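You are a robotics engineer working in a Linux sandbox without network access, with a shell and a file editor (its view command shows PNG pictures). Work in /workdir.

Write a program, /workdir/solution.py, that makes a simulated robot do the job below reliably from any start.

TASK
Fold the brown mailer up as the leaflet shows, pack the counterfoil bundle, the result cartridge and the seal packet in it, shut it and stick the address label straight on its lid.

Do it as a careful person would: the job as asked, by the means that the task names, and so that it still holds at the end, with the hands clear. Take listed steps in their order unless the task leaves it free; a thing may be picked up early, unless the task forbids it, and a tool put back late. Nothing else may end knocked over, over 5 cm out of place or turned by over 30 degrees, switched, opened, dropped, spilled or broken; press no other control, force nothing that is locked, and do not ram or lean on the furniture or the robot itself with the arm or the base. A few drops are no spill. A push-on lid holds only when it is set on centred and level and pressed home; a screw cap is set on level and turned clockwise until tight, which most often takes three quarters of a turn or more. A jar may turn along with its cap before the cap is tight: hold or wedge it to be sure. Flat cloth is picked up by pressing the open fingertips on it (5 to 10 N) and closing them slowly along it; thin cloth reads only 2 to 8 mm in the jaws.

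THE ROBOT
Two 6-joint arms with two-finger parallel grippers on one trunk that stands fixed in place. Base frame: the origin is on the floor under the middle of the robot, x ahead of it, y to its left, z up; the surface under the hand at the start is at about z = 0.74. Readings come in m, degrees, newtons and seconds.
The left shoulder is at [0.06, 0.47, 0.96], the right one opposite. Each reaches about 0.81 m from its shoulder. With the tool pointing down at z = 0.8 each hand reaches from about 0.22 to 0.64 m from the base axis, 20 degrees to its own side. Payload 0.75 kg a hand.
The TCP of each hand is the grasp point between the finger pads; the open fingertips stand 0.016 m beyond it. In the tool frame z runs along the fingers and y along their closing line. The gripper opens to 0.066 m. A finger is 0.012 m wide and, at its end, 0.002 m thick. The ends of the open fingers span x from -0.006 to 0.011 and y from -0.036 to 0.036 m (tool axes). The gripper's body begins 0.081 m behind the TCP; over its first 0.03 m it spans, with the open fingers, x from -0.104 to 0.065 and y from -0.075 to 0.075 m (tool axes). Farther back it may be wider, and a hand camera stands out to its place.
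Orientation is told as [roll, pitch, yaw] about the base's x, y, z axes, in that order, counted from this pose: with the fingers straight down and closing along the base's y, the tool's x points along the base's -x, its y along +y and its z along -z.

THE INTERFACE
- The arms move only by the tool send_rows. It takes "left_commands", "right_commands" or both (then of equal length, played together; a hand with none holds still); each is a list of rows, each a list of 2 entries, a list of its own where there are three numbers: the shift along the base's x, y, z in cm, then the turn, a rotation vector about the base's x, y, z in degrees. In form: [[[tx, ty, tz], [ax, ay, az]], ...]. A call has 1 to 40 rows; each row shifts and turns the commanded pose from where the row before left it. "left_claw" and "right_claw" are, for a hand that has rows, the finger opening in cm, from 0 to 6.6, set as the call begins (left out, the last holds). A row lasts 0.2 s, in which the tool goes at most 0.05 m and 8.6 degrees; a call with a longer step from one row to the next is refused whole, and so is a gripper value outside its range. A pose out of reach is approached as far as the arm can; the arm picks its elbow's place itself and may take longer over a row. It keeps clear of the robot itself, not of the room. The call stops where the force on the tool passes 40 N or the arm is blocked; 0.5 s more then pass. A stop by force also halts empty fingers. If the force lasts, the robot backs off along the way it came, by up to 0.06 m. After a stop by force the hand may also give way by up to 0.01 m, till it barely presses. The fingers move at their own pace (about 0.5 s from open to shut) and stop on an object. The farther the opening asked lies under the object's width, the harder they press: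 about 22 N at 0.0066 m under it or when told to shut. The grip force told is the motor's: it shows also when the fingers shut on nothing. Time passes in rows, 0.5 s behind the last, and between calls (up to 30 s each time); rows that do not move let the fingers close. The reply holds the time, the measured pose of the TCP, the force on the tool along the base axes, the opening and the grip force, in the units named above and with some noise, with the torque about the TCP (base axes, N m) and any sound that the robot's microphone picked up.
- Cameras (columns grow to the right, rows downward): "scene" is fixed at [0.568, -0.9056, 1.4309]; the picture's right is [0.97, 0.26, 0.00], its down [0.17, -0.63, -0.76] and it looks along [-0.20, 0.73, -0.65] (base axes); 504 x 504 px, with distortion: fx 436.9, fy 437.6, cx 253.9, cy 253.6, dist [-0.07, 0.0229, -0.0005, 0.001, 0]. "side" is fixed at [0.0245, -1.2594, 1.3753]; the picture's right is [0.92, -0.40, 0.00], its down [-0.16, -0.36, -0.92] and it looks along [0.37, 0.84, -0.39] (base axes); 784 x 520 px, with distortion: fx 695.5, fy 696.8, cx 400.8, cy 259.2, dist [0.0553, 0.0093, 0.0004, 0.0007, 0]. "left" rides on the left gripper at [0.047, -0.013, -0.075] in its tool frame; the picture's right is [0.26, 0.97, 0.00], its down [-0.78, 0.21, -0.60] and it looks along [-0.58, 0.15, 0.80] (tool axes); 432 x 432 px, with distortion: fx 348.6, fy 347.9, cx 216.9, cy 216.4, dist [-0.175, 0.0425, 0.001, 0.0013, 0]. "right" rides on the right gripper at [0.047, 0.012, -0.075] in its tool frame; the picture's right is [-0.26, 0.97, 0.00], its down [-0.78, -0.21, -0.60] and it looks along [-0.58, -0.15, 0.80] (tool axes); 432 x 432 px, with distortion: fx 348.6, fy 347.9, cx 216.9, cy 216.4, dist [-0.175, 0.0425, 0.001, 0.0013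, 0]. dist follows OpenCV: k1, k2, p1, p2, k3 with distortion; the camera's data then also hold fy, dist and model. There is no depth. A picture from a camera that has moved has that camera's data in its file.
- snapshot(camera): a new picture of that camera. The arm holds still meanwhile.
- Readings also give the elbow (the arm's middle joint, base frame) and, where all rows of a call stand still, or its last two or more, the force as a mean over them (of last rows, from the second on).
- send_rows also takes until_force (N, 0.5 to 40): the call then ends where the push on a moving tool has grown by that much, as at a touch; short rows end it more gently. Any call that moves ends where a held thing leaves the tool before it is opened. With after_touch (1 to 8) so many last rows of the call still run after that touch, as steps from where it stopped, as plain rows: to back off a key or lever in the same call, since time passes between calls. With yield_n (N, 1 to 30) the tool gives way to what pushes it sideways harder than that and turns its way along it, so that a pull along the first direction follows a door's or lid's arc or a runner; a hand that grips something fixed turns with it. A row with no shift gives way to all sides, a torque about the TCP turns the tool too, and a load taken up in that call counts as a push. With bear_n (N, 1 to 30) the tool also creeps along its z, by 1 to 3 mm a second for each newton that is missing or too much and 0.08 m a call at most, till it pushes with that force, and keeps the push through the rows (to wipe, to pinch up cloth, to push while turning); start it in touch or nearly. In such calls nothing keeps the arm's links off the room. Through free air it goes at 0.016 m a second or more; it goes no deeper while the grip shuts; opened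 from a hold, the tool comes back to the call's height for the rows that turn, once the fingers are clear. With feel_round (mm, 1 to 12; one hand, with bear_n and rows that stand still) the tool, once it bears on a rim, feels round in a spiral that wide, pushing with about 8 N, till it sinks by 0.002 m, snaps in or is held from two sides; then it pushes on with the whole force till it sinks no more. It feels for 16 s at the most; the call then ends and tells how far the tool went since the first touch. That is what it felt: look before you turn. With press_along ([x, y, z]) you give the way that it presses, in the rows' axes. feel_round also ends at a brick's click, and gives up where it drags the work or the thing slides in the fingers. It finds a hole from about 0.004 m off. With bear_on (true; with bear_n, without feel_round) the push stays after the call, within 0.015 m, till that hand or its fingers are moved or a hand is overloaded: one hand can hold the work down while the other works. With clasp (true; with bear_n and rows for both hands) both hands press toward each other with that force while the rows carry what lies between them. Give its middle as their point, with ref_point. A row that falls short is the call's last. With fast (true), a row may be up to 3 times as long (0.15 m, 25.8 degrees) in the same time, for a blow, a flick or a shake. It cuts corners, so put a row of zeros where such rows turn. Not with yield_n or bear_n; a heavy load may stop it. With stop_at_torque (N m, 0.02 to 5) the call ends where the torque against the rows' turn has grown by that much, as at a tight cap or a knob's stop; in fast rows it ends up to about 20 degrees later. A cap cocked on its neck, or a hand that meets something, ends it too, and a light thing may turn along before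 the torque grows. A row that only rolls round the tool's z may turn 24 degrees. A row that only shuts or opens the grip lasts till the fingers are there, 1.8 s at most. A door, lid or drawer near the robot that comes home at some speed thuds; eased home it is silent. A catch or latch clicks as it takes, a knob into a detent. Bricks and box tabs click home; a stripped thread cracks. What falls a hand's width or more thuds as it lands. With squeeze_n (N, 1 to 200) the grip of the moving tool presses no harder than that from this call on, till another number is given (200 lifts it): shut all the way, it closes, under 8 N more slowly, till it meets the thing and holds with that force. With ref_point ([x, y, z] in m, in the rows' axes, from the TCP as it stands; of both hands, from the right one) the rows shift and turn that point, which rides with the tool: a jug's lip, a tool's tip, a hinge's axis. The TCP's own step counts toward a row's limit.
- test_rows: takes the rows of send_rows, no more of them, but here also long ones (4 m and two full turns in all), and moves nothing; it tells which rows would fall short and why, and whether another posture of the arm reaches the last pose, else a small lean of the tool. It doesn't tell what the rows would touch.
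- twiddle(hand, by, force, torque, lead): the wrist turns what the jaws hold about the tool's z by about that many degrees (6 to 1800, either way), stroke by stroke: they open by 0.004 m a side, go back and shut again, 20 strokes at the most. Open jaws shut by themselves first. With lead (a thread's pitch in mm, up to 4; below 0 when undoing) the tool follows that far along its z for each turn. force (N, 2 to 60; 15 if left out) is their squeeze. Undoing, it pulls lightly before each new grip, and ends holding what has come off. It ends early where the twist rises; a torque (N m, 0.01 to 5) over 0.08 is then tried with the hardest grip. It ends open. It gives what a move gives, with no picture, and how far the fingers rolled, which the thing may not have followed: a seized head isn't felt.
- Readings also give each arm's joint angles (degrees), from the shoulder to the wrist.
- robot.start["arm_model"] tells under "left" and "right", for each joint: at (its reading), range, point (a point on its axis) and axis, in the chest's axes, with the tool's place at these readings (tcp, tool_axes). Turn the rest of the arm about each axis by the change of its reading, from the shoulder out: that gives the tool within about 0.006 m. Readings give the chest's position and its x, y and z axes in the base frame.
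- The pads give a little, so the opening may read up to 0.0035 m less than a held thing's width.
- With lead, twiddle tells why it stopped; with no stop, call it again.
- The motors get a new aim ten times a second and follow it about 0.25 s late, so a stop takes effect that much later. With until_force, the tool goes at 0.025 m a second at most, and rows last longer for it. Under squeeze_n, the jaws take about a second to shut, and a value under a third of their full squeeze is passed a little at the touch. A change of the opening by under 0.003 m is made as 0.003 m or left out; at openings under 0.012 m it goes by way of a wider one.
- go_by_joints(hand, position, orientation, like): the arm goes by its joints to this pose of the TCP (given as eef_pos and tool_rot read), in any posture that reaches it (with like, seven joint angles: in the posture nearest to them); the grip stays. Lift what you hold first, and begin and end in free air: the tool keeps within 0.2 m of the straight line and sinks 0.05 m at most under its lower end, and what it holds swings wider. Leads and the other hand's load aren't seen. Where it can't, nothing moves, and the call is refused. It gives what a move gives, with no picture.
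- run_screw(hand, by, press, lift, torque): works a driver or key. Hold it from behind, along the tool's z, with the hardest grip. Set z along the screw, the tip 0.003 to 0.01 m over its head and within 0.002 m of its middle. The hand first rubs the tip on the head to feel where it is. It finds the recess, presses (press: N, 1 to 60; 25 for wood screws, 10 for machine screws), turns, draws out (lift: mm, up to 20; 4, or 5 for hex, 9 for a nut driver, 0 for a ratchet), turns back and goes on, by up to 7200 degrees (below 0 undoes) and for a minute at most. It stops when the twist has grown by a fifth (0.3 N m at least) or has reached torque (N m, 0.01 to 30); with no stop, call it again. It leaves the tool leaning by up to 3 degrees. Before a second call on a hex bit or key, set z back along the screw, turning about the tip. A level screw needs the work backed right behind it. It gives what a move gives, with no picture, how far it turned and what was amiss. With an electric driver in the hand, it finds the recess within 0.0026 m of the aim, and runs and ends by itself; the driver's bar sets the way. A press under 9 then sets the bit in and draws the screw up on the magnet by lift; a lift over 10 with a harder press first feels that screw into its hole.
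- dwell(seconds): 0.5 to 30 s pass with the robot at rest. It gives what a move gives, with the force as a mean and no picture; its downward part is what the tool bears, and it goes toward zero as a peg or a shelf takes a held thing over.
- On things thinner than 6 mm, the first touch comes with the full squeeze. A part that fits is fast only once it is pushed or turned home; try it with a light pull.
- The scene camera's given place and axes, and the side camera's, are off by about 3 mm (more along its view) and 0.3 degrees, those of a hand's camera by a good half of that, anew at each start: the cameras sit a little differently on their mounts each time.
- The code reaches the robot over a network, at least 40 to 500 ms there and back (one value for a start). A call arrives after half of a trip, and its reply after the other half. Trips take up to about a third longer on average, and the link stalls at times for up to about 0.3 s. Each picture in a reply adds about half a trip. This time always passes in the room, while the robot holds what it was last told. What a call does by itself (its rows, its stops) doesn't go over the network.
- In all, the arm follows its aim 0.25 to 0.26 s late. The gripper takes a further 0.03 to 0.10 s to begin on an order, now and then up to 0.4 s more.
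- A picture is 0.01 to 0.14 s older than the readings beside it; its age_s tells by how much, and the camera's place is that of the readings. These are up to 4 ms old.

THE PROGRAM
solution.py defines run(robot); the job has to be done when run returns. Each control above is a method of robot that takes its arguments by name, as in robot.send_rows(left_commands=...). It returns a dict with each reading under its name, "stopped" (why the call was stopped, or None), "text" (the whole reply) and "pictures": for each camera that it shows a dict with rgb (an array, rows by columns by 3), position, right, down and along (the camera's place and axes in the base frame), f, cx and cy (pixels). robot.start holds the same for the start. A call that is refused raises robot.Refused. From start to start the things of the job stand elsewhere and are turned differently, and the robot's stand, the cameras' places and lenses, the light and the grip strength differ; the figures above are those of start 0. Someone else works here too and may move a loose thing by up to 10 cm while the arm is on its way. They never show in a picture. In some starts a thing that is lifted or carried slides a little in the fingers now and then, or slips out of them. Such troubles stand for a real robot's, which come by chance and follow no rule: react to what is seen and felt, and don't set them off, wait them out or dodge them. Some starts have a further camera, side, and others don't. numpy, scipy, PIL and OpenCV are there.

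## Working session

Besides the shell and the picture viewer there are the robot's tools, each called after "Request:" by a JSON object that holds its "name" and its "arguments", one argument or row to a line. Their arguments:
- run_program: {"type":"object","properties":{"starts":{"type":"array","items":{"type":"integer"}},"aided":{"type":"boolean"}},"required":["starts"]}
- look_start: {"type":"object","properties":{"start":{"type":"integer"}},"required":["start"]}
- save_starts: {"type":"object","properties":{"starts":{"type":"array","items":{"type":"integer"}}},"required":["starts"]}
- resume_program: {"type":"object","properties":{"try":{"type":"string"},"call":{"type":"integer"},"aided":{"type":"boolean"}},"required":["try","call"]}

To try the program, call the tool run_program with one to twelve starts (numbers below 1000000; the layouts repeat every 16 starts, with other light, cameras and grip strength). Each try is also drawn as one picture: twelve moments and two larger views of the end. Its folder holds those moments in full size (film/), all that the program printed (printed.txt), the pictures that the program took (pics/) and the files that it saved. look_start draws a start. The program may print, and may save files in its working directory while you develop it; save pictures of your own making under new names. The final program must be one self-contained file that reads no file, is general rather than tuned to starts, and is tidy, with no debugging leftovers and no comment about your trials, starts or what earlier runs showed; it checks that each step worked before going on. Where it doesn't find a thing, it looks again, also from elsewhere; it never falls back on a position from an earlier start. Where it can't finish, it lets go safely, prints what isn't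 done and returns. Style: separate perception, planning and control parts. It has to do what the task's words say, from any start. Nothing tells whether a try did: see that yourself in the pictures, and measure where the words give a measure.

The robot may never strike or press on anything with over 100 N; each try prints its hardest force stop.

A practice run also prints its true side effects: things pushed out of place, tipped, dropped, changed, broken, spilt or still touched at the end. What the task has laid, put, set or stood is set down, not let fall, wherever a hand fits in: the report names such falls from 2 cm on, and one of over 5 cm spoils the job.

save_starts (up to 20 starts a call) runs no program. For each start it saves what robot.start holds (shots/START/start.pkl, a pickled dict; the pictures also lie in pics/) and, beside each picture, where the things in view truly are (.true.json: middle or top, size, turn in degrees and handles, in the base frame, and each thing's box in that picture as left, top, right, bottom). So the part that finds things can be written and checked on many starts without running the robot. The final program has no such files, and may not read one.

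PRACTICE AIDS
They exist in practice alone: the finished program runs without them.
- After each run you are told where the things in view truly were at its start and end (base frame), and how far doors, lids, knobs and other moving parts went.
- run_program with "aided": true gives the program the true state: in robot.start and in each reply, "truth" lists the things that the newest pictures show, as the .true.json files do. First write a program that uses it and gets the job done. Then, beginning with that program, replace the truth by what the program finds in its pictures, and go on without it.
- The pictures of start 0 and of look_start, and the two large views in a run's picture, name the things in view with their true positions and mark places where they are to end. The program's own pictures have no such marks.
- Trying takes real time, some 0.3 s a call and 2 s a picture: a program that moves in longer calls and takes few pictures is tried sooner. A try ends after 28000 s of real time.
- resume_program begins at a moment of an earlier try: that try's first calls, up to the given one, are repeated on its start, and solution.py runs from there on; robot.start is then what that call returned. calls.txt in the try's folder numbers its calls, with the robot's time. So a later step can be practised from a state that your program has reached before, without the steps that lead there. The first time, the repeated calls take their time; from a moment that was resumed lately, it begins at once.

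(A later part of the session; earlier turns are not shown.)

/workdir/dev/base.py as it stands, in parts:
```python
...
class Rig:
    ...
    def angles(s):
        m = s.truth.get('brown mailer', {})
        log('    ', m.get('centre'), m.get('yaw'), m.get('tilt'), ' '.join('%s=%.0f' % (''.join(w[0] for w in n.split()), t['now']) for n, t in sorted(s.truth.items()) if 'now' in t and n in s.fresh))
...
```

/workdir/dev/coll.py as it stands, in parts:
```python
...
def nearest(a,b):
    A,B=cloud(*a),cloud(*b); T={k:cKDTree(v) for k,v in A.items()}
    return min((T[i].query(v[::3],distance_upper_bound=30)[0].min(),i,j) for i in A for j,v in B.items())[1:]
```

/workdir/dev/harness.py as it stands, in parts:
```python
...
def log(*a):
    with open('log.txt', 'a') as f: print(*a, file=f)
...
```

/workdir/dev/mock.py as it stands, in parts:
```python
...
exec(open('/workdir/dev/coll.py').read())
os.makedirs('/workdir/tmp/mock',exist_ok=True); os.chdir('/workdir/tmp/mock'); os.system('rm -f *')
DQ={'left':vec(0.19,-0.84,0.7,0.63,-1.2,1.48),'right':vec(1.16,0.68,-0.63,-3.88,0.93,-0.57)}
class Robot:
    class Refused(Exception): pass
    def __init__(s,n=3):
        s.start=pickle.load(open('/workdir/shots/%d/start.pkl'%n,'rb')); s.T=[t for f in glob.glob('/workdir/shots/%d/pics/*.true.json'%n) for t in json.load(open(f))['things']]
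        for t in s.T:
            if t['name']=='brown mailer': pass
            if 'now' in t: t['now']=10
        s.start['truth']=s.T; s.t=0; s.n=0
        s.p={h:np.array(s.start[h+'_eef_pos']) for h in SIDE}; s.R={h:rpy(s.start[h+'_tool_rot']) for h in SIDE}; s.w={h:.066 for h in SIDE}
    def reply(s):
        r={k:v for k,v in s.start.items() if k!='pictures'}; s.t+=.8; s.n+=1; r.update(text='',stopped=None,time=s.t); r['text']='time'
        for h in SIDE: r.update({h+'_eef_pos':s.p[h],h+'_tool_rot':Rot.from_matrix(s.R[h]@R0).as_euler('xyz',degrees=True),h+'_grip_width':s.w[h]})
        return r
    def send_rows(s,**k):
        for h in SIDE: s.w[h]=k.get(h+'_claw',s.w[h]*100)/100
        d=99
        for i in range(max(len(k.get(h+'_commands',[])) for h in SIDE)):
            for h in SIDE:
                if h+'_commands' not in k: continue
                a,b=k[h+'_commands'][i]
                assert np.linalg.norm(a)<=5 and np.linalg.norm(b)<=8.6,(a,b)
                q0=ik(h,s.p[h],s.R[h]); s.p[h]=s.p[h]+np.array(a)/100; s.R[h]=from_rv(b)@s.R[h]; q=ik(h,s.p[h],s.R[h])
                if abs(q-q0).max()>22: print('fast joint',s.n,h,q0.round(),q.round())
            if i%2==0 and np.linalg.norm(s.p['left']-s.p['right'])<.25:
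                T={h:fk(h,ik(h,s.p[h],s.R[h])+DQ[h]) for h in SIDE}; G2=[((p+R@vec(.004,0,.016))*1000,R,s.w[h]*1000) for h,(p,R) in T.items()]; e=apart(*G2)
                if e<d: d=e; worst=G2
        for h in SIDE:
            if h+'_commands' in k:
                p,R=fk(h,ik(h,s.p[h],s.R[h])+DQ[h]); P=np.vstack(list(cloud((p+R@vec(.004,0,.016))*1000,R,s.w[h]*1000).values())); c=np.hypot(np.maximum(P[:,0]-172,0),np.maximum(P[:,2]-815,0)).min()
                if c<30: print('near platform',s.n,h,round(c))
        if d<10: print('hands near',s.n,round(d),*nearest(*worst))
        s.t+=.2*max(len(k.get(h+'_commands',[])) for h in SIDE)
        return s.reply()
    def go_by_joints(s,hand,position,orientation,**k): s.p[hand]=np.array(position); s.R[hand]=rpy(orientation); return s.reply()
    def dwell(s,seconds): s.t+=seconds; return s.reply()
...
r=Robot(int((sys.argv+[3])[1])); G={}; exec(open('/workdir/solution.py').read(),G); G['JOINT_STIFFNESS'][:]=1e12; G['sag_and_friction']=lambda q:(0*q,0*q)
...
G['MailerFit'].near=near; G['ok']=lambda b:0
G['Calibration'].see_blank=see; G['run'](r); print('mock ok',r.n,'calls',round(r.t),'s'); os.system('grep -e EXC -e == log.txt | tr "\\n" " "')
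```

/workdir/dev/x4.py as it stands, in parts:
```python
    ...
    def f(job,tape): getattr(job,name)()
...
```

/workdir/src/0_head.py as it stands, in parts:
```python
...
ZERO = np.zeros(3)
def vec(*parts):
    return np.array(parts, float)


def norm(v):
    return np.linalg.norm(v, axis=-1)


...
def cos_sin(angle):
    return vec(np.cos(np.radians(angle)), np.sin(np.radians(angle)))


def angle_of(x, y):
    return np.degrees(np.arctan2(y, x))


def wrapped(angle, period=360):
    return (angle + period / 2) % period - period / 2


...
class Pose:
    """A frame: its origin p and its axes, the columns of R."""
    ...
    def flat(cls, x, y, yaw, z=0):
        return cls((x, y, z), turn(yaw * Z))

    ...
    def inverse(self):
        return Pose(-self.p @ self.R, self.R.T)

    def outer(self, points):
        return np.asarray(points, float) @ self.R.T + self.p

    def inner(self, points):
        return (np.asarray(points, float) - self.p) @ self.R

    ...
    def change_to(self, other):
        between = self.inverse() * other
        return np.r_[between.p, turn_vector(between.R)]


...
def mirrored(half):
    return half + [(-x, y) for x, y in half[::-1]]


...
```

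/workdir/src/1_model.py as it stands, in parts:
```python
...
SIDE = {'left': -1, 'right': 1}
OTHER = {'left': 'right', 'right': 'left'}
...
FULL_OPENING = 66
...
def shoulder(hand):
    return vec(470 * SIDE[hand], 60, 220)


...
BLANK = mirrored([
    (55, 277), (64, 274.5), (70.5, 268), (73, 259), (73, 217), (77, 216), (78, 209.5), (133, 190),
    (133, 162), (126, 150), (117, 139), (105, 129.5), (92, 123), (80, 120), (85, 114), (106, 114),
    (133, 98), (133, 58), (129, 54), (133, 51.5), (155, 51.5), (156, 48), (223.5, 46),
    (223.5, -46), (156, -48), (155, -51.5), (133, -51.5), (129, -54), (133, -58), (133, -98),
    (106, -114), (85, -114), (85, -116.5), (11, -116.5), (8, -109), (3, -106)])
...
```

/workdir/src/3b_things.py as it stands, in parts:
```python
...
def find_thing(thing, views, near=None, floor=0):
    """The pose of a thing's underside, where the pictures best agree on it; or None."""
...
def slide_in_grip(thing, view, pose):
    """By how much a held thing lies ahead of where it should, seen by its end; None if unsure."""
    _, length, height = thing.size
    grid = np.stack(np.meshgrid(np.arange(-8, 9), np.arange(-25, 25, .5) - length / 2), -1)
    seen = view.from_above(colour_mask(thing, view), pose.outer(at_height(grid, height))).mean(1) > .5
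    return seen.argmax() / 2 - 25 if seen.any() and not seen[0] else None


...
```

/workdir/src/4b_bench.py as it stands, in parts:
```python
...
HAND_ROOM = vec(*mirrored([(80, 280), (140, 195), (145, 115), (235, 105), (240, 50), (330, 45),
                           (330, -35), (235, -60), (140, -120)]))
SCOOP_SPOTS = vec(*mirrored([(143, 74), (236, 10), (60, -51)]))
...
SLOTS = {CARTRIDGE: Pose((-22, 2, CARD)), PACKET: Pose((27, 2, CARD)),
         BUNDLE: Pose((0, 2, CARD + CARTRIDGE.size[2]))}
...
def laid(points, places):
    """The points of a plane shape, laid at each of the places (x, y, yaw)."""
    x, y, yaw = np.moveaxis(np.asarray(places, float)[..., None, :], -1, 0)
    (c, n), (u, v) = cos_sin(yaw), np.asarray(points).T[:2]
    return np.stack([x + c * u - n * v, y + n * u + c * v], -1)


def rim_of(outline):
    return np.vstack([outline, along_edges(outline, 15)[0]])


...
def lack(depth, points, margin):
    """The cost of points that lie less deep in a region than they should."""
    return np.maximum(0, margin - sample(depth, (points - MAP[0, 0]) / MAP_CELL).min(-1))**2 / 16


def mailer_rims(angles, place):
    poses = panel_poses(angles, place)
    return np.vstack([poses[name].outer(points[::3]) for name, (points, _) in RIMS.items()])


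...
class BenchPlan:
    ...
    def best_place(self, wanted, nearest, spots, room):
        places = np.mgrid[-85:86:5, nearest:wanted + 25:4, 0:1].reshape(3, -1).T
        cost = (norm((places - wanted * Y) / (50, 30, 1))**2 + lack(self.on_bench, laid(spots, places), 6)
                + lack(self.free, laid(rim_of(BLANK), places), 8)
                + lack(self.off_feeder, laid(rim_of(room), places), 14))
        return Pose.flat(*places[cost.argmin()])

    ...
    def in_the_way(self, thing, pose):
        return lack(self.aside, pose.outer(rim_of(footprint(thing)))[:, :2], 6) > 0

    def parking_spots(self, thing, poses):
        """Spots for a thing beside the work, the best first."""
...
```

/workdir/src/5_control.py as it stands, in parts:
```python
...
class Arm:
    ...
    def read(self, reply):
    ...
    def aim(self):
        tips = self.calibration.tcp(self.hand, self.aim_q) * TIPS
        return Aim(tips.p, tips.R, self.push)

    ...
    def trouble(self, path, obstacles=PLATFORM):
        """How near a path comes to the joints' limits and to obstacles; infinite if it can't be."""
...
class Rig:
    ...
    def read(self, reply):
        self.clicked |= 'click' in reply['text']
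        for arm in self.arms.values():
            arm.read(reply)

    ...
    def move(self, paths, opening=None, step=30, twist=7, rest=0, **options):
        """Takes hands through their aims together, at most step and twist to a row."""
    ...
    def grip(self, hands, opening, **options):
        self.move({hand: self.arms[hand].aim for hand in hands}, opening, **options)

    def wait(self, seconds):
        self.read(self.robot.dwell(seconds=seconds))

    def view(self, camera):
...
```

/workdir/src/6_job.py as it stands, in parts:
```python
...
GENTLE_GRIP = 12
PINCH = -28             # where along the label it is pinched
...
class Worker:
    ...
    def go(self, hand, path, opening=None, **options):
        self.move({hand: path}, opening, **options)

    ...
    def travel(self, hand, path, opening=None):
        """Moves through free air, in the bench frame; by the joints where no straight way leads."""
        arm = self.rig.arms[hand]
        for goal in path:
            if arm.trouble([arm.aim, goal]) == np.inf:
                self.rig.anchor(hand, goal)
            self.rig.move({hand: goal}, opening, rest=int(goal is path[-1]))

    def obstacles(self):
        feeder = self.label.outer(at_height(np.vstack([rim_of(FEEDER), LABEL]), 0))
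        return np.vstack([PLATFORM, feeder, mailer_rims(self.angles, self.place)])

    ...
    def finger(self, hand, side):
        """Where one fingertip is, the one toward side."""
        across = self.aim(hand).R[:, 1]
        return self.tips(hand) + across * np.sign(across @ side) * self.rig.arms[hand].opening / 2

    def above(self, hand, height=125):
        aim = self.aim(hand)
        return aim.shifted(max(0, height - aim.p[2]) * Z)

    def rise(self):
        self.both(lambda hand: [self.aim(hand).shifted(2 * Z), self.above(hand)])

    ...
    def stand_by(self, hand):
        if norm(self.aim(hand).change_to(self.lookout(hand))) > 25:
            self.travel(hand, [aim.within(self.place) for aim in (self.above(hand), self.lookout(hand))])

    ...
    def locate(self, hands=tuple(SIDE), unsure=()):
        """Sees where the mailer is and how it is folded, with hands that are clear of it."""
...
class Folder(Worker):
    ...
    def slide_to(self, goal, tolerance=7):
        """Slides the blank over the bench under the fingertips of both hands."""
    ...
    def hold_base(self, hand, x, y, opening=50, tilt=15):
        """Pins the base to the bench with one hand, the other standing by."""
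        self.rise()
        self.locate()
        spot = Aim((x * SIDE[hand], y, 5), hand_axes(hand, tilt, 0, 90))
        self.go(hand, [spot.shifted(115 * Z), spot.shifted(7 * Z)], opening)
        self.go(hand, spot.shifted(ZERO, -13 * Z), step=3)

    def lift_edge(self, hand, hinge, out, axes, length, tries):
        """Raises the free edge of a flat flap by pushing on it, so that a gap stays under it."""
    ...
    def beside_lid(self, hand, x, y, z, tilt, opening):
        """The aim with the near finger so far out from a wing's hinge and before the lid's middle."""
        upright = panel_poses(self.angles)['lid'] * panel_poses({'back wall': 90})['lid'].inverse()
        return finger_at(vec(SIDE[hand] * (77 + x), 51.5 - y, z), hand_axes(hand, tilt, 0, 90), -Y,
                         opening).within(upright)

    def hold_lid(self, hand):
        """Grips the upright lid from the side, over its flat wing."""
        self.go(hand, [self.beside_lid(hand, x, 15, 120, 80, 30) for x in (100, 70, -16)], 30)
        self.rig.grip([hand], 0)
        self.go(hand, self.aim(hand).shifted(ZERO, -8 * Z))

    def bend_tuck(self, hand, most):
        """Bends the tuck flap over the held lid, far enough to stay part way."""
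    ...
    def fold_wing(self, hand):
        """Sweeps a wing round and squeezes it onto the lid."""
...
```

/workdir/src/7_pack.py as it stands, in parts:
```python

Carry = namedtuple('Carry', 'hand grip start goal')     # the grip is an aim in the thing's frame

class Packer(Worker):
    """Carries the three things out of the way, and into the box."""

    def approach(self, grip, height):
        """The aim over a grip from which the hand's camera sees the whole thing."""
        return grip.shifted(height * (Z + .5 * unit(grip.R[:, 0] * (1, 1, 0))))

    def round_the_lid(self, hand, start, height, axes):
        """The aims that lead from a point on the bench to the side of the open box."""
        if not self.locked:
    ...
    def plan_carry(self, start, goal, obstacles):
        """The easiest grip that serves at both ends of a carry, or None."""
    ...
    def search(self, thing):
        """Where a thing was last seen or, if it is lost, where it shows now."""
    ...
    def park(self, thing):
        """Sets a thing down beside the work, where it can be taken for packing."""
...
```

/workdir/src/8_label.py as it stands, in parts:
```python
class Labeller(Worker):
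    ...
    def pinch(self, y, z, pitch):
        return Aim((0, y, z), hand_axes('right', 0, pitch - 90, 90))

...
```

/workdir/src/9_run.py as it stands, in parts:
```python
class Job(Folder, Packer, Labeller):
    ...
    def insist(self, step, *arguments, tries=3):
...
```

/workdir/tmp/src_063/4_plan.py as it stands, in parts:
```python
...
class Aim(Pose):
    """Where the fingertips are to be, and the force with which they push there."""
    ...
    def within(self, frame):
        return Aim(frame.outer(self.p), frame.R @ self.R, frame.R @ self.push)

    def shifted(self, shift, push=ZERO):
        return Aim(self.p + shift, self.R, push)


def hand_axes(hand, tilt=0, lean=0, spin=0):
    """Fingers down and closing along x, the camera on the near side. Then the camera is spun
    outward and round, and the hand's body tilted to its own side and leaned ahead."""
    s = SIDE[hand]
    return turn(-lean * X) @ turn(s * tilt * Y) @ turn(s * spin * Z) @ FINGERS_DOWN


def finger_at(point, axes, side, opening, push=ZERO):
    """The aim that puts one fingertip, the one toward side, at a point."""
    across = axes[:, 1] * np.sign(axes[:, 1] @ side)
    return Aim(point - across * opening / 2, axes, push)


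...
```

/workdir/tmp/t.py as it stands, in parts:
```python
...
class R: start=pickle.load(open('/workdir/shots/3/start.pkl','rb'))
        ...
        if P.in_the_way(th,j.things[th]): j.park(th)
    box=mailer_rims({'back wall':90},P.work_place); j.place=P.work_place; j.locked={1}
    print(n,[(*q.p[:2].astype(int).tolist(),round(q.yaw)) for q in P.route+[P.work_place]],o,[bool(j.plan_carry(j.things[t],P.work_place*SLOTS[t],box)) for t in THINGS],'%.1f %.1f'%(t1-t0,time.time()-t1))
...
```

View /workdir/tmp/a.png

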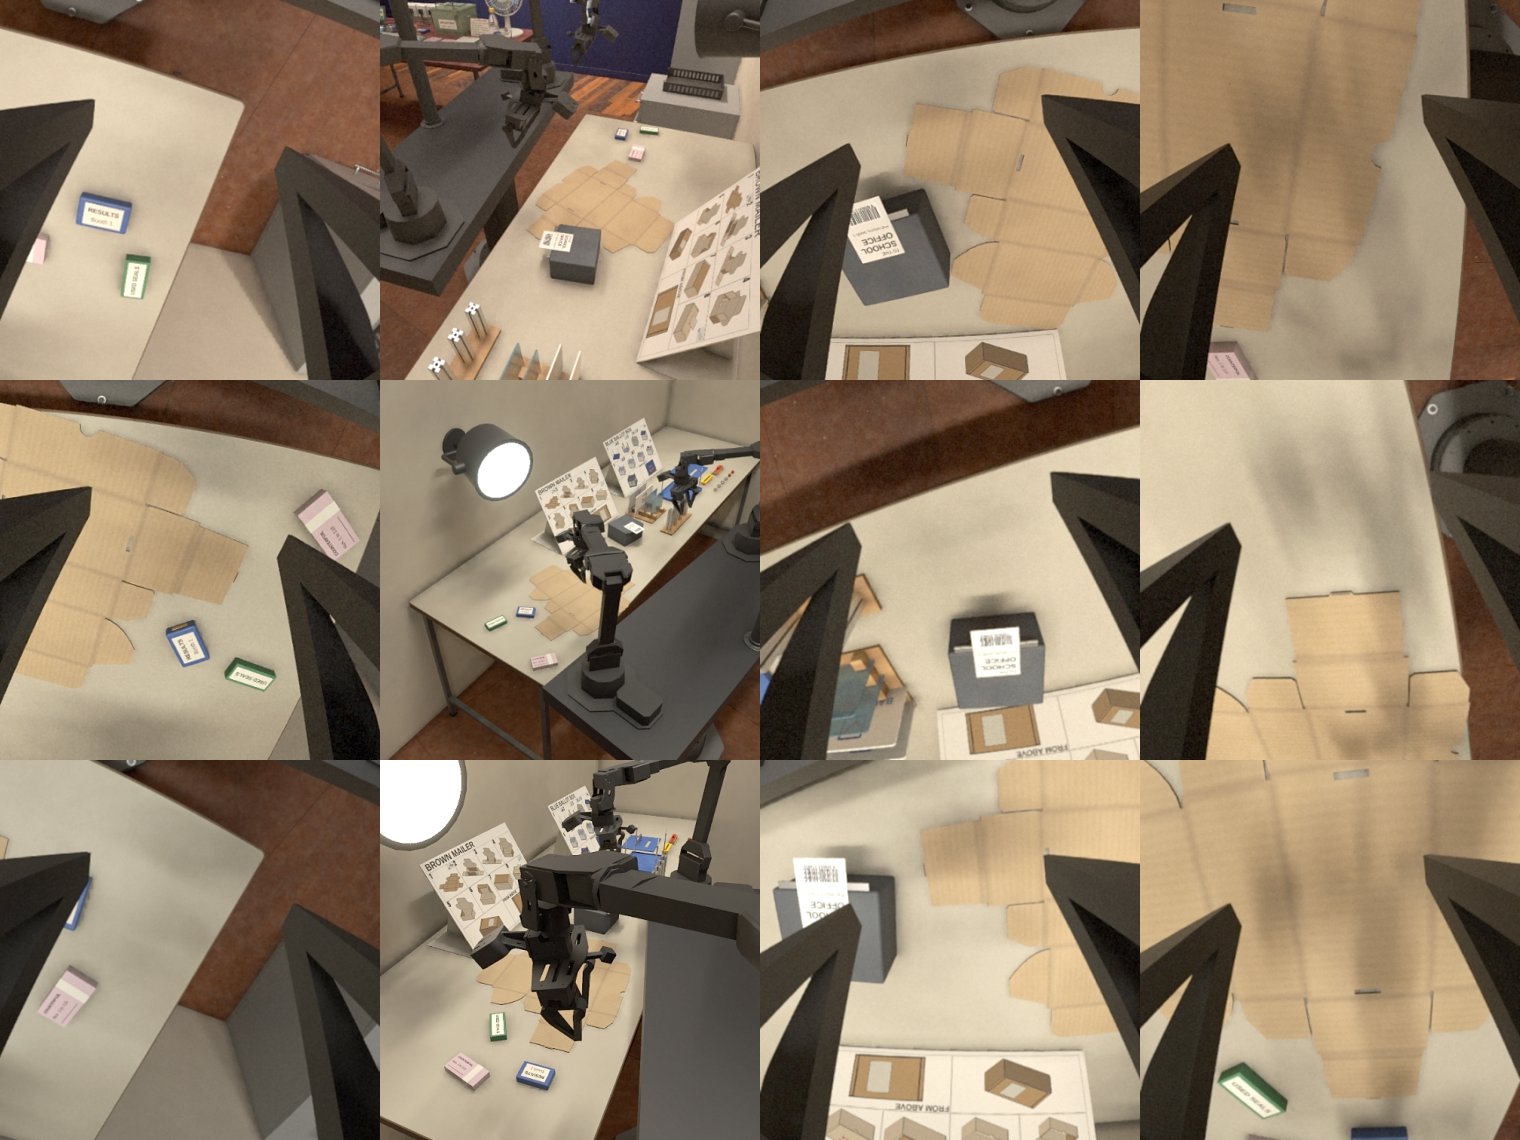

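```bash
cd /workdir && cat >> src/4b_bench.py <<'E'
class Carry:
    """How a hand takes a thing from one pose to another; into a box, if its place is given."""

    def __init__(self, hand, lean, start, goal, box):
        self.hand, self.start, self.goal, self.box = hand, start, goal, box
        self.grip = Aim(4 * Z, hand_axes(hand, 0, lean, 180))
        self.put = self.grip.within(goal)

    @classmethod
    def easiest(cls, arms, obstacles, start, goal, box=None):
        """The carry whose one grip serves best at both ends, or None."""
        leans, goals = ((-15, -19), [goal]) if box else ((0, -15, 15, -30, 30), [goal, goal * HALF_TURN])
        best, least = None, np.inf
        for hand, lean, *ends in product(SIDE, leans, [start, start * HALF_TURN], goals):
            carry = cls(hand, lean, *ends, box)
            path = [carry.over_start(75), carry.over_start(0)] + carry.path()
            if (cost := arms[hand].trouble(path, obstacles) + (lean / 30)**2) < least:
                best, least = carry, cost
        return best

    def over_start(self, height):
        """The aim so high over the thing from which the hand's camera sees all of it."""
        return self.grip.shifted(height * vec(0, .25, 1)).within(self.start)

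    def round_the_lid(self, height):
        if not self.box:
            return []
        s, (x, y, _) = SIDE[self.hand], self.box.inner(self.start.p)
        behind = Aim(self.box.outer((s * max(s * x, 270), y - 30, height)), self.over_start(0).R)
        return [behind] * int(y > 40) + [Aim(self.box.outer((250 * s, -15, height)), self.put.R)]

    def path(self):
        """The low way from the start to over the goal, or to the side of the box."""
        end = self.box.outer((165 * SIDE[self.hand], -5, 32)) if self.box else self.put.p + 28 * Z
        return [self.over_start(0).shifted(28 * Z)] + self.round_the_lid(32) + [Aim(end, self.put.R)]


E
./ed 4b <<'E'
LABEL_SPOT = Pose((22, 2, 67))
=====
LABEL_SPOT = Pose((22, 2, 67))
HALF_TURN = Pose.flat(0, 0, 180)
E
./ed 6 <<'E'
HALF_TURN = Pose.flat(0, 0, 180)
=====

E
./ed 7 <<'E'
Carry = namedtuple('Carry', 'hand grip start goal')     # the grip is an aim in the thing's frame
.....
    def release(self, thing, hand):
=====
class Packer(Worker):
    """Carries the three things out of the way, and into the box."""

    def reach_for(self, thing, carry):
        """Comes down on a thing and follows it by eye; False if it lies elsewhere."""
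        hand = carry.hand
        self.stand_by(OTHER[hand])
        if norm(self.rig.arms[hand].aim.p - carry.over_start(75).p) > 130:
            self.travel(hand, [self.above(hand, 90).within(self.place)] + carry.round_the_lid(100)[::-1])
        for height in (75, 30):
            self.travel(hand, [carry.over_start(height)], FULL_OPENING)
            seen = self.things[thing] = find_thing(thing, [self.rig.view(hand)], carry.start.p)
            if seen and abs(wrapped(seen.yaw - carry.start.yaw)) > 90:
                seen *= HALF_TURN
            if not seen or norm(carry.start.change_to(seen)) > 20:
                return False
            carry.start = seen
        return True

    def take(self, thing, carry):
        self.rig.move({carry.hand: [carry.over_start(0).shifted(20 * Z), carry.over_start(0)]},
                      min(FULL_OPENING, thing.size[0] + 22), step=8)
        self.rig.grip([carry.hand], 0, rest=3, squeeze_n=GENTLE_GRIP)
        return abs(self.rig.arms[carry.hand].opening - thing.size[0]) < 7

    def put_down(self, thing, carry):
        hand = carry.hand
        self.rig.move({hand: carry.path()}, step=18, twist=6, rest=1)
        held = self.rig.arms[hand].tips * carry.grip.inverse()
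        put = carry.put.shifted(-(slide_in_grip(thing, self.rig.view(hand), held) or 0) * carry.goal.R[:, 1])
        if carry.box:
            beside, over = Aim(carry.box.outer((130 * SIDE[hand], 0, 82)), put.R), put.shifted((82 - put.p[2]) * Z)
            self.rig.move({hand: [beside, over, over, put.shifted(12 * Z)]}, step=16)
        self.rig.move({hand: put.shifted(-Z)}, step=5, rest=1)
        self.things[thing] = carry.goal

    def release(self, thing, hand):
#####
        carry = self.reach_for(thing, carry)
        if not carry:
=====
        if not self.reach_for(thing, carry):
#####
        pose, slot = self.search(thing), self.plan.work_place * SLOTS[thing]
.....
                return self.carry(thing, carry)
=====
        pose, box, arms = self.search(thing), self.plan.work_place, self.rig.arms
        lying = {other: pose for other, pose in self.things.items() if pose}
        now, later = self.obstacles(), mailer_rims({'back wall': 90}, box)
        for spot in self.plan.parking_spots(thing, lying)[:600]:
            if (norm(pose.change_to(spot)) > 20 and Carry.easiest(arms, later, spot, box * SLOTS[thing], box)
                    and (carry := Carry.easiest(arms, now, pose, spot))):
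                return self.carry(thing, carry)
#####
        carry = self.plan_carry(self.search(thing), self.place * SLOTS[thing], self.obstacles())
=====
        carry = Carry.easiest(self.rig.arms, self.obstacles(), self.search(thing),
                              self.place * SLOTS[thing], self.place)
E
./ed tmp/t.py <<'E'
        if P.in_the_way(th,j.things[th]): j.park(th)
=====
        try:
            if P.in_the_way(th,j.things[th]): j.park(th)
        except Failure as e: o.append((e,len(P.parking_spots(th,j.things))))
#####
bool(j.plan_carry(j.things[t],P.work_place*SLOTS[t],box))
=====
bool(Carry.easiest(j.rig.arms,box,j.things[t],P.work_place*SLOTS[t],P.work_place))
E
python3 tmp/t.py
```

```text
0 [(0, 404, 0), (0, 376, 0)] [('resu', 'left', array([-230.,  520.])), ('coun', 'left', array([-210.,  610.]))] [True, True, True] 0.3 0.5
1 [(80, 340, -8), (0, 404, 0), (0, 376, 0)] [('resu', 'left', array([-310.,  330.])), ('seal', 'left', array([-200.,  630.]))] [True, True, True] 0.3 0.5
13 [(8, 409, 99), (-5, 404, 66), (-20, 400, 33), (0, 404, 0), (-10, 368, 0)] [('seal', 'left', array([-310.,  570.]))] [True, True, True] 0.3 0.5
2 [(0, 404, 0), (0, 376, 0)] [('resu', 'left', array([-270.,  280.])), ('seal', 'left', array([-200.,  540.])), ('coun', 'left', array([-220.,  660.]))] [True, True, True] 0.3 0.9
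4 [(-85, 412, 0), (0, 376, 0)] [] [True, True, True] 0.3 0.1
5 [(0, 404, 0), (0, 376, 0)] [] [True, True, True] 0.3 0.1
9 [(0, 404, 0), (0, 376, 0)] [('coun', 'left', array([-240.,  270.])), ('seal', 'left', array([-230.,  530.]))] [False, True, True] 0.3 0.8
```

View /workdir/tmp/a.png

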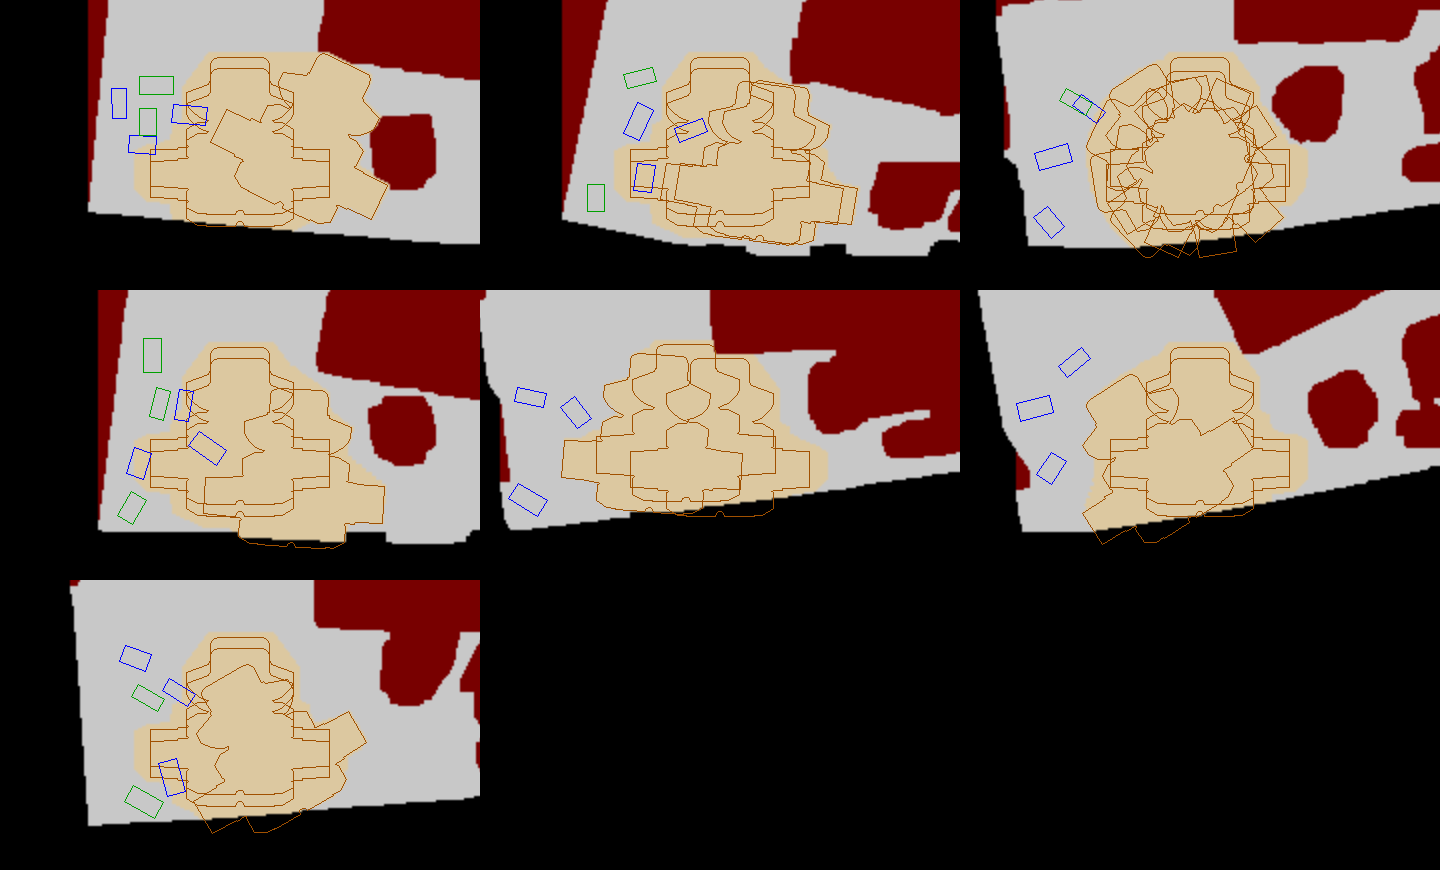

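```bash
cd /workdir && ./ed 3b <<'E'
    bare = cv2.morphologyEx(np.uint8(bare), cv2.MORPH_OPEN, np.ones((3, 3))) > 0
=====
    bare = maximum_filter(cv2.erode(np.uint8(bare), np.ones((3, 3))), 5) > 0
E
./ed 4b <<'E'
FRONT_SPOTS = vec(*mirrored([(45, -128)]))
=====
FRONT_SPOTS = vec(*mirrored([(45, -122)]))
#####
                + lack(self.free, laid(rim_of(BLANK), places), 8)
=====
                + lack(self.free, laid(rim_of(BLANK), places), 5)
#####
        self.front_place = self.best_place(403, 372, FRONT_SPOTS, BLANK)
        self.work_place = self.best_place(375, 320, SCOOP_SPOTS, HAND_ROOM)
=====
        self.front_place = self.best_place(vec(0, 402, 0), 374, FRONT_SPOTS, BLANK)
        self.work_place = self.best_place(vec(self.front_place.p[0] / 2, 372, 0), 320, SCOOP_SPOTS, HAND_ROOM)
#####
        places = np.mgrid[-85:86:5, nearest:wanted + 25:4, 0:1].reshape(3, -1).T
        cost = (norm((places - wanted * Y) / (50, 30, 1))**2 + lack(self.on_bench, laid(spots, places), 6)
=====
        places = np.mgrid[-85:86:5, nearest:wanted[1] + 25:4, 0:1].reshape(3, -1).T
        cost = (norm((places - wanted) / (50, 30, 1))**2 + lack(self.on_bench, laid(spots, places), 6)
E
./ed 6 <<'E'
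        hinge = vec(-45, -51.5, 0)
.....
        self.rise()
        self.angles['front wall'] = 88
=====
        hand = 'left' if self.place.p[0] > -30 else 'right'
        hinge = vec(45 * SIDE[hand], -51.5, 0)

        def at(x, z, push=ZERO, part=0):
            axes = hand_axes(hand, 12 * part, -17 - 20 * part, 90)
            return finger_at(hinge - x * Y + z * Z, axes, -Y, 36, push)

        def under(a, force):
            c, n = cos_sin(a)
            x, z = 65 * cos_sin(a) + 1.5 * cos_sin(a - 90) - 8 * cos_sin(max(a, 65))
            return at(x, max(0, z + 1.5), 3 * (c * Y - n * Z) + force * (c * Z + n * Y),
                      np.interp(a, (40, 130), (0, 1)))

        def wall():
            _, y, z = self.finger(hand, -Y) - hinge
            return angle_of(-y, z - 1.5) + 1.5

        self.hold_base(OTHER[hand], 0, 58, 60)
        self.lift_edge(hand, hinge, -Y, hand_axes(hand, 0, -16, 90), 65, ((22, 28), (23, 34)))
        self.go(hand, [at(76, 20), at(74, 1)], 36)
        self.go(hand, [under(a, a / 11) for a in (7, 14, 21, 28, *range(35, 136, 10))], step=6)
        for force in (15, 16, 17, 18, 19, 20, 21):
            if wall() < 146:
                self.go(hand, under(wall(), force), rest=2)
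        self.rig.wait(30)
        self.go(hand, [under(a, max(0, a - 90) / 4) for a in range(135, 60, -10)], step=10)
        self.rise()
        self.angles['front wall'] = 88
E
python3 - <<'E'
p='/workdir/dev/mock.py'; s=open(p).read()
s=s.replace("for h in SIDE: s.w[h]=k.get(h+'_claw',s.w[h]*100)/100","for h in SIDE: s.w[h]=max(k.get(h+'_claw',s.w[h]*100)/100,.041 if k.get('squeeze_n')==12 else .005)")
s=s.replace("r['text']='time'","r['text']='time click'")
s=s.replace("if c<30: print('near platform',s.n,h,round(c))","if c<12: print('near platform',s.n,h,round(c),who())").replace("print('fast joint',s.n,h,q0.round(),q.round())","print('fast joint',s.n,h,who(),q0.round(),q.round())").replace("print('hands near',s.n,round(d),*nearest(*worst))","print('hands near',s.n,who(),round(d),*nearest(*worst))")
s=s.replace("class Robot:","""import inspect
def who(): return [f.function for f in inspect.stack()[2:] if f.function not in ('call','move','go','both','grip','send_rows','travel')][0]
class Robot:""")
s=s.replace("def go_by_joints(s,hand,position,orientation,**k): s.p","def go_by_joints(s,hand,position,orientation,**k): s.n>3 and print('by joints',s.n,hand,[f.function for f in inspect.stack()[4:6]]); s.p")
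s=s.replace("G['Calibration'].see_blank=see;","""TT={t['name']:G['true_pose'](t) for t in r.T if 'yaw' in t}; PP=G['Pose']
AT={th:TT[th.name]*PP.flat(0,0,90) for th in G['THINGS']}
G['find_thing']=lambda th,*a:AT[th]; G['slide_in_grip']=lambda *a:0; G['fit_label']=lambda v,p:p; G['find_label']=lambda v:TT['address label']*PP(vec(0,0,75))
M=G['MAP']; G['bare_bench']=lambda v,c:(M[...,1]>235)&((M[...,1]<700)|(M[...,0]<0))&(M[...,0]>min(-320,min(p.p[0] for p in AT.values())-60))
_put=G['Packer'].put_down
def put(s,th,c): _put(s,th,c); AT[th]=c.goal; c.box or print('park',th.name[:4],c.hand,c.goal.p[:2],end='; ')
G['Packer'].put_down=put; _in=G['Packer'].lies_in_box; G['Packer'].lies_in_box=lambda s,t:_in(s,t) or 1
G['Calibration'].see_blank=see;""")
s=s.replace("grep -e EXC -e == log.txt | tr \"\\\\n\" \" \"","grep -e EXC -e ^shift log.txt | sed s/.*route//")
s=s.replace("'/workdir/tmp/mock'","'/workdir/tmp/mock%d'%(int((sys.argv+[3])[1])%2)")
open(p,'w').write(s)
E
tail -1 dev/mock.py; ./build x4; time python3 dev/mock.py 3
```

```text
G['Calibration'].see_blank=see; G['run'](r); print('mock ok',r.n,'calls',round(r.t),'s'); os.system('grep -e EXC -e ^shift log.txt | sed s/.*route//')Traceback (most recent call last):
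  File "/workdir/dev/mock.py", line 59, in <module>
    TT={t['name']:G['true_pose'](t) for t in r.T if 'yaw' in t}; PP=G['Pose']
                  ~~~~~~~~~~~~~~^^^
  File "<string>", line 1941, in true_pose
KeyError: 'centre'

real	0m0.450s
user	0m0.594s
sys	0m0.045s
```

```bash
cd /workdir && sed -i "s/for t in r.T if 'yaw' in t}/for t in r.T if 'yaw' in t and 'centre' in t}/" dev/mock.py; time python3 dev/mock.py 3
```

```text
 ['0,402,0', '-25,360,0']
park coun left [-340.  360.]; hands near 127 bend_ear 7 plate dummy
hands near 128 bend_ear 6 plate dummy
hands near 166 fold_front_ear 8 dummy plate
hands near 196 fold_front_ear 6 plate dummy
hands near 206 loosen_side 10 f- dummy
hands near 255 seat_tab 8 rail rail
hands near 287 seat_tab 8 rail rail
fast joint 375 right bend_tuck [ 49.  37.  48.  20.  75. -40.] [ 51.  49.  26.  19.  84. -36.]
near platform 445 right 0 lay_label
mock ok 475 calls 880 s
real	0m8.057s
user	0m7.963s
sys	0m0.225s
```

```bash
cd /workdir && grep -e '^44[0-9]' -e '^43[3-9]' tmp/mock1/log.txt | cut -c1-100
```

```text
433 peel_label |R 349,59,75 e0,0,0 F0,0,0 w26 | 
434 peel_label |R 349,59,75 e0,0,0 F0,0,0 w5 | 
435 peel_label |R 345,38,155 e0,0,0 F0,0,0 w5 | 
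436 locate |L -287,5,130 e0,0,0 F1,1,-1 w66 | 
437  SEE ag1.00 err -25.6,23.5,-1.0 
438 lay_label |L -145,1,152 e0,0,0 F1,1,-1 w66 | 
439 travel |R -4,-3,152 e0,0,0 F0,0,0 w5 | 
440 lay_label |R -4,-3,107 e0,0,0 F0,0,0 w5 | 
442 lay_label |R -4,-3,74 e0,0,0 F0,0,0 w5 | 
443 lay_label |L -3,45,74 e0,0,0 F1,1,-1 w6 | 
444 lay_label |L -3,45,67 e0,0,0 F1,1,-1 w6 | 
445 lay_label |R -4,-3,77 e0,0,0 F0,0,0 w8 | 
446 lay_label |R -5,-38,84 e0,0,0 F0,0,0 w8 | 
447 lay_label |R 145,-50,142 e0,0,0 F0,0,0 w8 | 
448 lay_label |L -3,45,87 e0,0,0 F1,1,-1 w6 | 
449 press_label |L -3,53,77 e0,0,0 F1,1,-1 w14 | 
```

```bash
cd /workdir && ./ed 8 <<'E'
        self.go('right', [holding(z).shifted(-back * spot.R[:, 1]) for back, z in ((7, 11), (17, 13), (35, 17))], step=3)
        self.go('right', holding(75).shifted(vec(150, -45, 0)))
=====
        self.go('right', [holding(11, 7), holding(13, 17), holding(17, 25, 28)], step=3)
        self.go('right', [holding(60, 35, 35), holding(75, 35, 35).shifted(150 * X)])
#####
        def holding(z):
            return self.pinch(PINCH, z, 18).within(spot)
=====
        def holding(z, back=0, pitch=18):
            return self.pinch(PINCH - back, z, pitch).within(spot)
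E
./ed 6 <<'E'
            far = max(norm((end.p + 95 * SIDE[hand] * X - shoulder(hand))[:2]) for end in (start, goal))
.....
            return Aim((95 * SIDE[hand], 10, height), axes, -force * Z).within(frame)
=====
            spot = vec(68 * SIDE[hand], 0, 63) if self.locked else vec(95 * SIDE[hand], 10, 0)
            far = max(norm((end.p + spot - shoulder(hand))[:2]) for end in (start, goal))
            axes = hand_axes(hand, np.interp(far, (570, 660), (15, 36)))
            return Aim(spot + height * Z, axes, -force * Z).within(frame)
#####
        self.hold_lid('left')
.....
        self.fold_wing('left')
=====
        first = 'right' if self.place.p[0] > -10 else 'left'
        second = OTHER[first]
        self.hold_lid(second)
        self.locate([first], ['lid'])
        self.bend_tuck(first, 106)
        self.angles['tuck flap'] = 55
        self.locate([first], ['tuck flap', 'lid'])
        self.fold_wing(first)
        self.go(second, self.aim(second).shifted(ZERO))
        self.rig.grip([second], 30)
        self.go(second, self.beside_lid(second, 80, 15, 120, 80, 30))
        self.angles[f'{first} lid wing'] = 172
        self.locate([second], ['lid'])
        self.fold_wing(second)
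E
./ed 9 <<'E'
        self.insist(self.stick_label)
=====
        if self.place.p[1] < 358:
            self.slide_to(Pose.flat(self.place.p[0], 385, 0), 15)
        self.insist(self.stick_label)
E
cat > mockall <<'E'
#!/bin/bash
cd /workdir; for k in 0 1; do (for n in $(seq $k 2 15); do python3 dev/mock.py $n 2>&1 | sed -E 's/hands near [0-9]+ [a-z_]+ ([5-9]|10) .*//' | grep . > tmp/mock_$n.txt; done) & done; wait; for n in $(seq 0 15); do echo "-- $n $(cat tmp/mock_$n.txt)"; done
E
chmod +x mockall; ./build x4; ./mockall
```

```text
-- 0  ['0,402,0', '0,372,0']
EXC KeyError('left wall top') [('f', 2020), ('fold_left', 1906), ('seat_tab', 1485), ('go', 1154), ('move', 1150), ('move', 1107), ('call', 1982), ('state', 1973), ('<genexpr>', 1973)]
park resu left [-300.  470.]; park coun left [-190.  570.]; 
mock ok 301 calls 548 s
-- 1  ['0,402,0', '0,372,0']
EXC Failure('the left hand cannot reach [-200.  630.  125.]') [('f', 2020), ('set_out', 1876), ('slide', 51), ('slide_to', 1260), ('count', 49), ('rise', 1191), ('both', 1157), ('move', 1150), ('move', 1102), ('plan_rows', 1086), ('<genexpr>', 1086), ('rows_needed', 1016), ('way_to', 1012), ('reach', 1004)]
park resu left [-260.  280.]; park seal left [-200.  630.]; mock ok 58 calls 77 s
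-- 2  ['0,402,0', '-5,372,0']
EXC KeyError('right wall top') [('f', 2020), ('fold_right', 1895), ('seat_tab', 1485), ('go', 1154), ('move', 1150), ('move', 1107), ('call', 1982), ('state', 1973), ('<genexpr>', 1973)]
park resu left [-270.  510.]; park seal left [-190.  590.]; park coun left [-250.  270.]; 
mock ok 279 calls 493 s
-- 3  ['0,402,0', '-25,360,0']
park coun left [-340.  360.]; 
near platform 445 right 4 lay_label
mock ok 475 calls 880 s
-- 4  ['0,402,0', '0,372,0']
EXC Failure('the left hand cannot reach [ 22. 402.  77.]') [('f', 2020), ('address', 1923), ('insist', 1829), ('smooth_label', 1816), ('press_label', 1789), ('go', 1154), ('move', 1150), ('move', 1102), ('plan_rows', 1086), ('<genexpr>', 1086), ('rows_needed', 1016), ('way_to', 1012), ('reach', 1004)]
mock ok 437 calls 808 s
-- 5  ['0,402,0', '0,368,0']
EXC KeyError('left wall top') [('f', 2020), ('fold_left', 1906), ('seat_tab', 1485), ('go', 1154), ('move', 1150), ('move', 1107), ('call', 1982), ('state', 1973), ('<genexpr>', 1973)]
mock ok 275 calls 493 s
-- 6  ['0,402,0', '0,372,0']
EXC KeyError('left wall top') [('f', 2020), ('fold_left', 1906), ('seat_tab', 1485), ('go', 1154), ('move', 1150), ('move', 1107), ('call', 1982), ('state', 1973), ('<genexpr>', 1973)]
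park resu left [-210.  520.]; park coun left [-240.  270.]; park seal left [-180.  640.]; 
mock ok 313 calls 558 s
-- 7  ['0,402,0', '0,372,0']
EXC KeyError('right wall top') [('f', 2020), ('fold_right', 1895), ('seat_tab', 1485), ('go', 1154), ('move', 1150), ('move', 1107), ('call', 1982), ('state', 1973), ('<genexpr>', 1973)]
fast joint 33 right stand_by [ 98. -50. 165. -17.  69.  78.] [ 80. -49. 164. -16.  62.  54.]
fast joint 33 right stand_by [ 80. -49. 164. -16.  62.  54.] [ 64. -45. 162. -12.  55.  31.]
park seal left [-200.  600.]; park resu left [-230.  500.]; 
mock ok 269 calls 476 s
-- 8  ['0,402,0', '0,372,0']
EXC Failure('there is no room for the counterfoil bundle') [('f', 2020), ('make_room', 1871), ('insist', 1829), ('park', 1701)]
park resu left [-260.  280.]; mock ok 46 calls 52 s
-- 9  ['0,402,0', '0,372,0']
EXC Failure('there is no room for the result cartridge') [('f', 2020), ('pack_things', 1913), ('insist', 1829), ('pack', 1719), ('park', 1701)]
park coun left [-240.  270.]; park seal left [-220.  530.]; 
mock ok 315 calls 554 s
-- 10  ['0,402,0', '-15,372,0']
EXC KeyError('right inner wall') [('f', 2020), ('fold_right', 1895), ('seat_tab', 1485), ('go', 1154), ('move', 1150), ('move', 1107), ('call', 1982), ('state', 1973), ('<genexpr>', 1973)]
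park seal left [-260.  510.]; 
mock ok 257 calls 467 s
-- 11  ['0,402,0', '0,372,0']
EXC KeyError('left inner wall') [('f', 2020), ('fold_left', 1906), ('seat_tab', 1485), ('go', 1154), ('move', 1150), ('move', 1107), ('call', 1982), ('state', 1973), ('<genexpr>', 1973)]
fast joint 30 right see_label [ 22.  53.  28.  10. 111.  15.] [23. 41. 51.  8. 95. 11.]
park coun left [-330.  430.]; 
mock ok 288 calls 508 s
-- 12  ['0,402,0', '0,372,0']
EXC KeyError('right inner wall') [('f', 2020), ('fold_right', 1895), ('seat_tab', 1485), ('go', 1154), ('move', 1150), ('move', 1107), ('call', 1982), ('state', 1973), ('<genexpr>', 1973)]
mock ok 243 calls 438 s
-- 13  ['12,410,100', '0,400,66', '0,401,33', '0,402,0', '-5,368,0']
EXC KeyError('right wall top') [('f', 2020), ('fold_right', 1895), ('seat_tab', 1485), ('go', 1154), ('move', 1150), ('move', 1107), ('call', 1982), ('state', 1973), ('<genexpr>', 1973)]
park seal left [-290.  580.]; 
mock ok 290 calls 511 s
-- 14  ['-66,370,26', '-70,402,0', '-85,320,0']
EXC KeyError('right inner wall') [('f', 2020), ('fold_right', 1895), ('seat_tab', 1485), ('go', 1154), ('move', 1150), ('move', 1107), ('call', 1982), ('state', 1973), ('<genexpr>', 1973)]
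park coun left [-420.  280.]; 
near platform 167 right 6 fold_front_ear
near platform 171 right 10 fold_front_ear
near platform 197 left 6 fold_front_ear
near platform 201 left 10 fold_front_ear
fast joint 226 right raise_back [  53.   47.   51.    9.   85. -126.] [  52.   60.   29.   12.   97. -126.]
mock ok 267 calls 473 s
-- 15  ['0,402,0', '0,372,0']
EXC Failure('the left hand cannot reach [ 22. 402.  77.]') [('f', 2020), ('address', 1923), ('insist', 1829), ('smooth_label', 1816), ('press_label', 1789), ('go', 1154), ('move', 1150), ('move', 1102), ('plan_rows', 1086), ('<genexpr>', 1086), ('rows_needed', 1016), ('way_to', 1012), ('reach', 1004)]
park resu left [-310.  480.]; 
mock ok 447 calls 813 s
```

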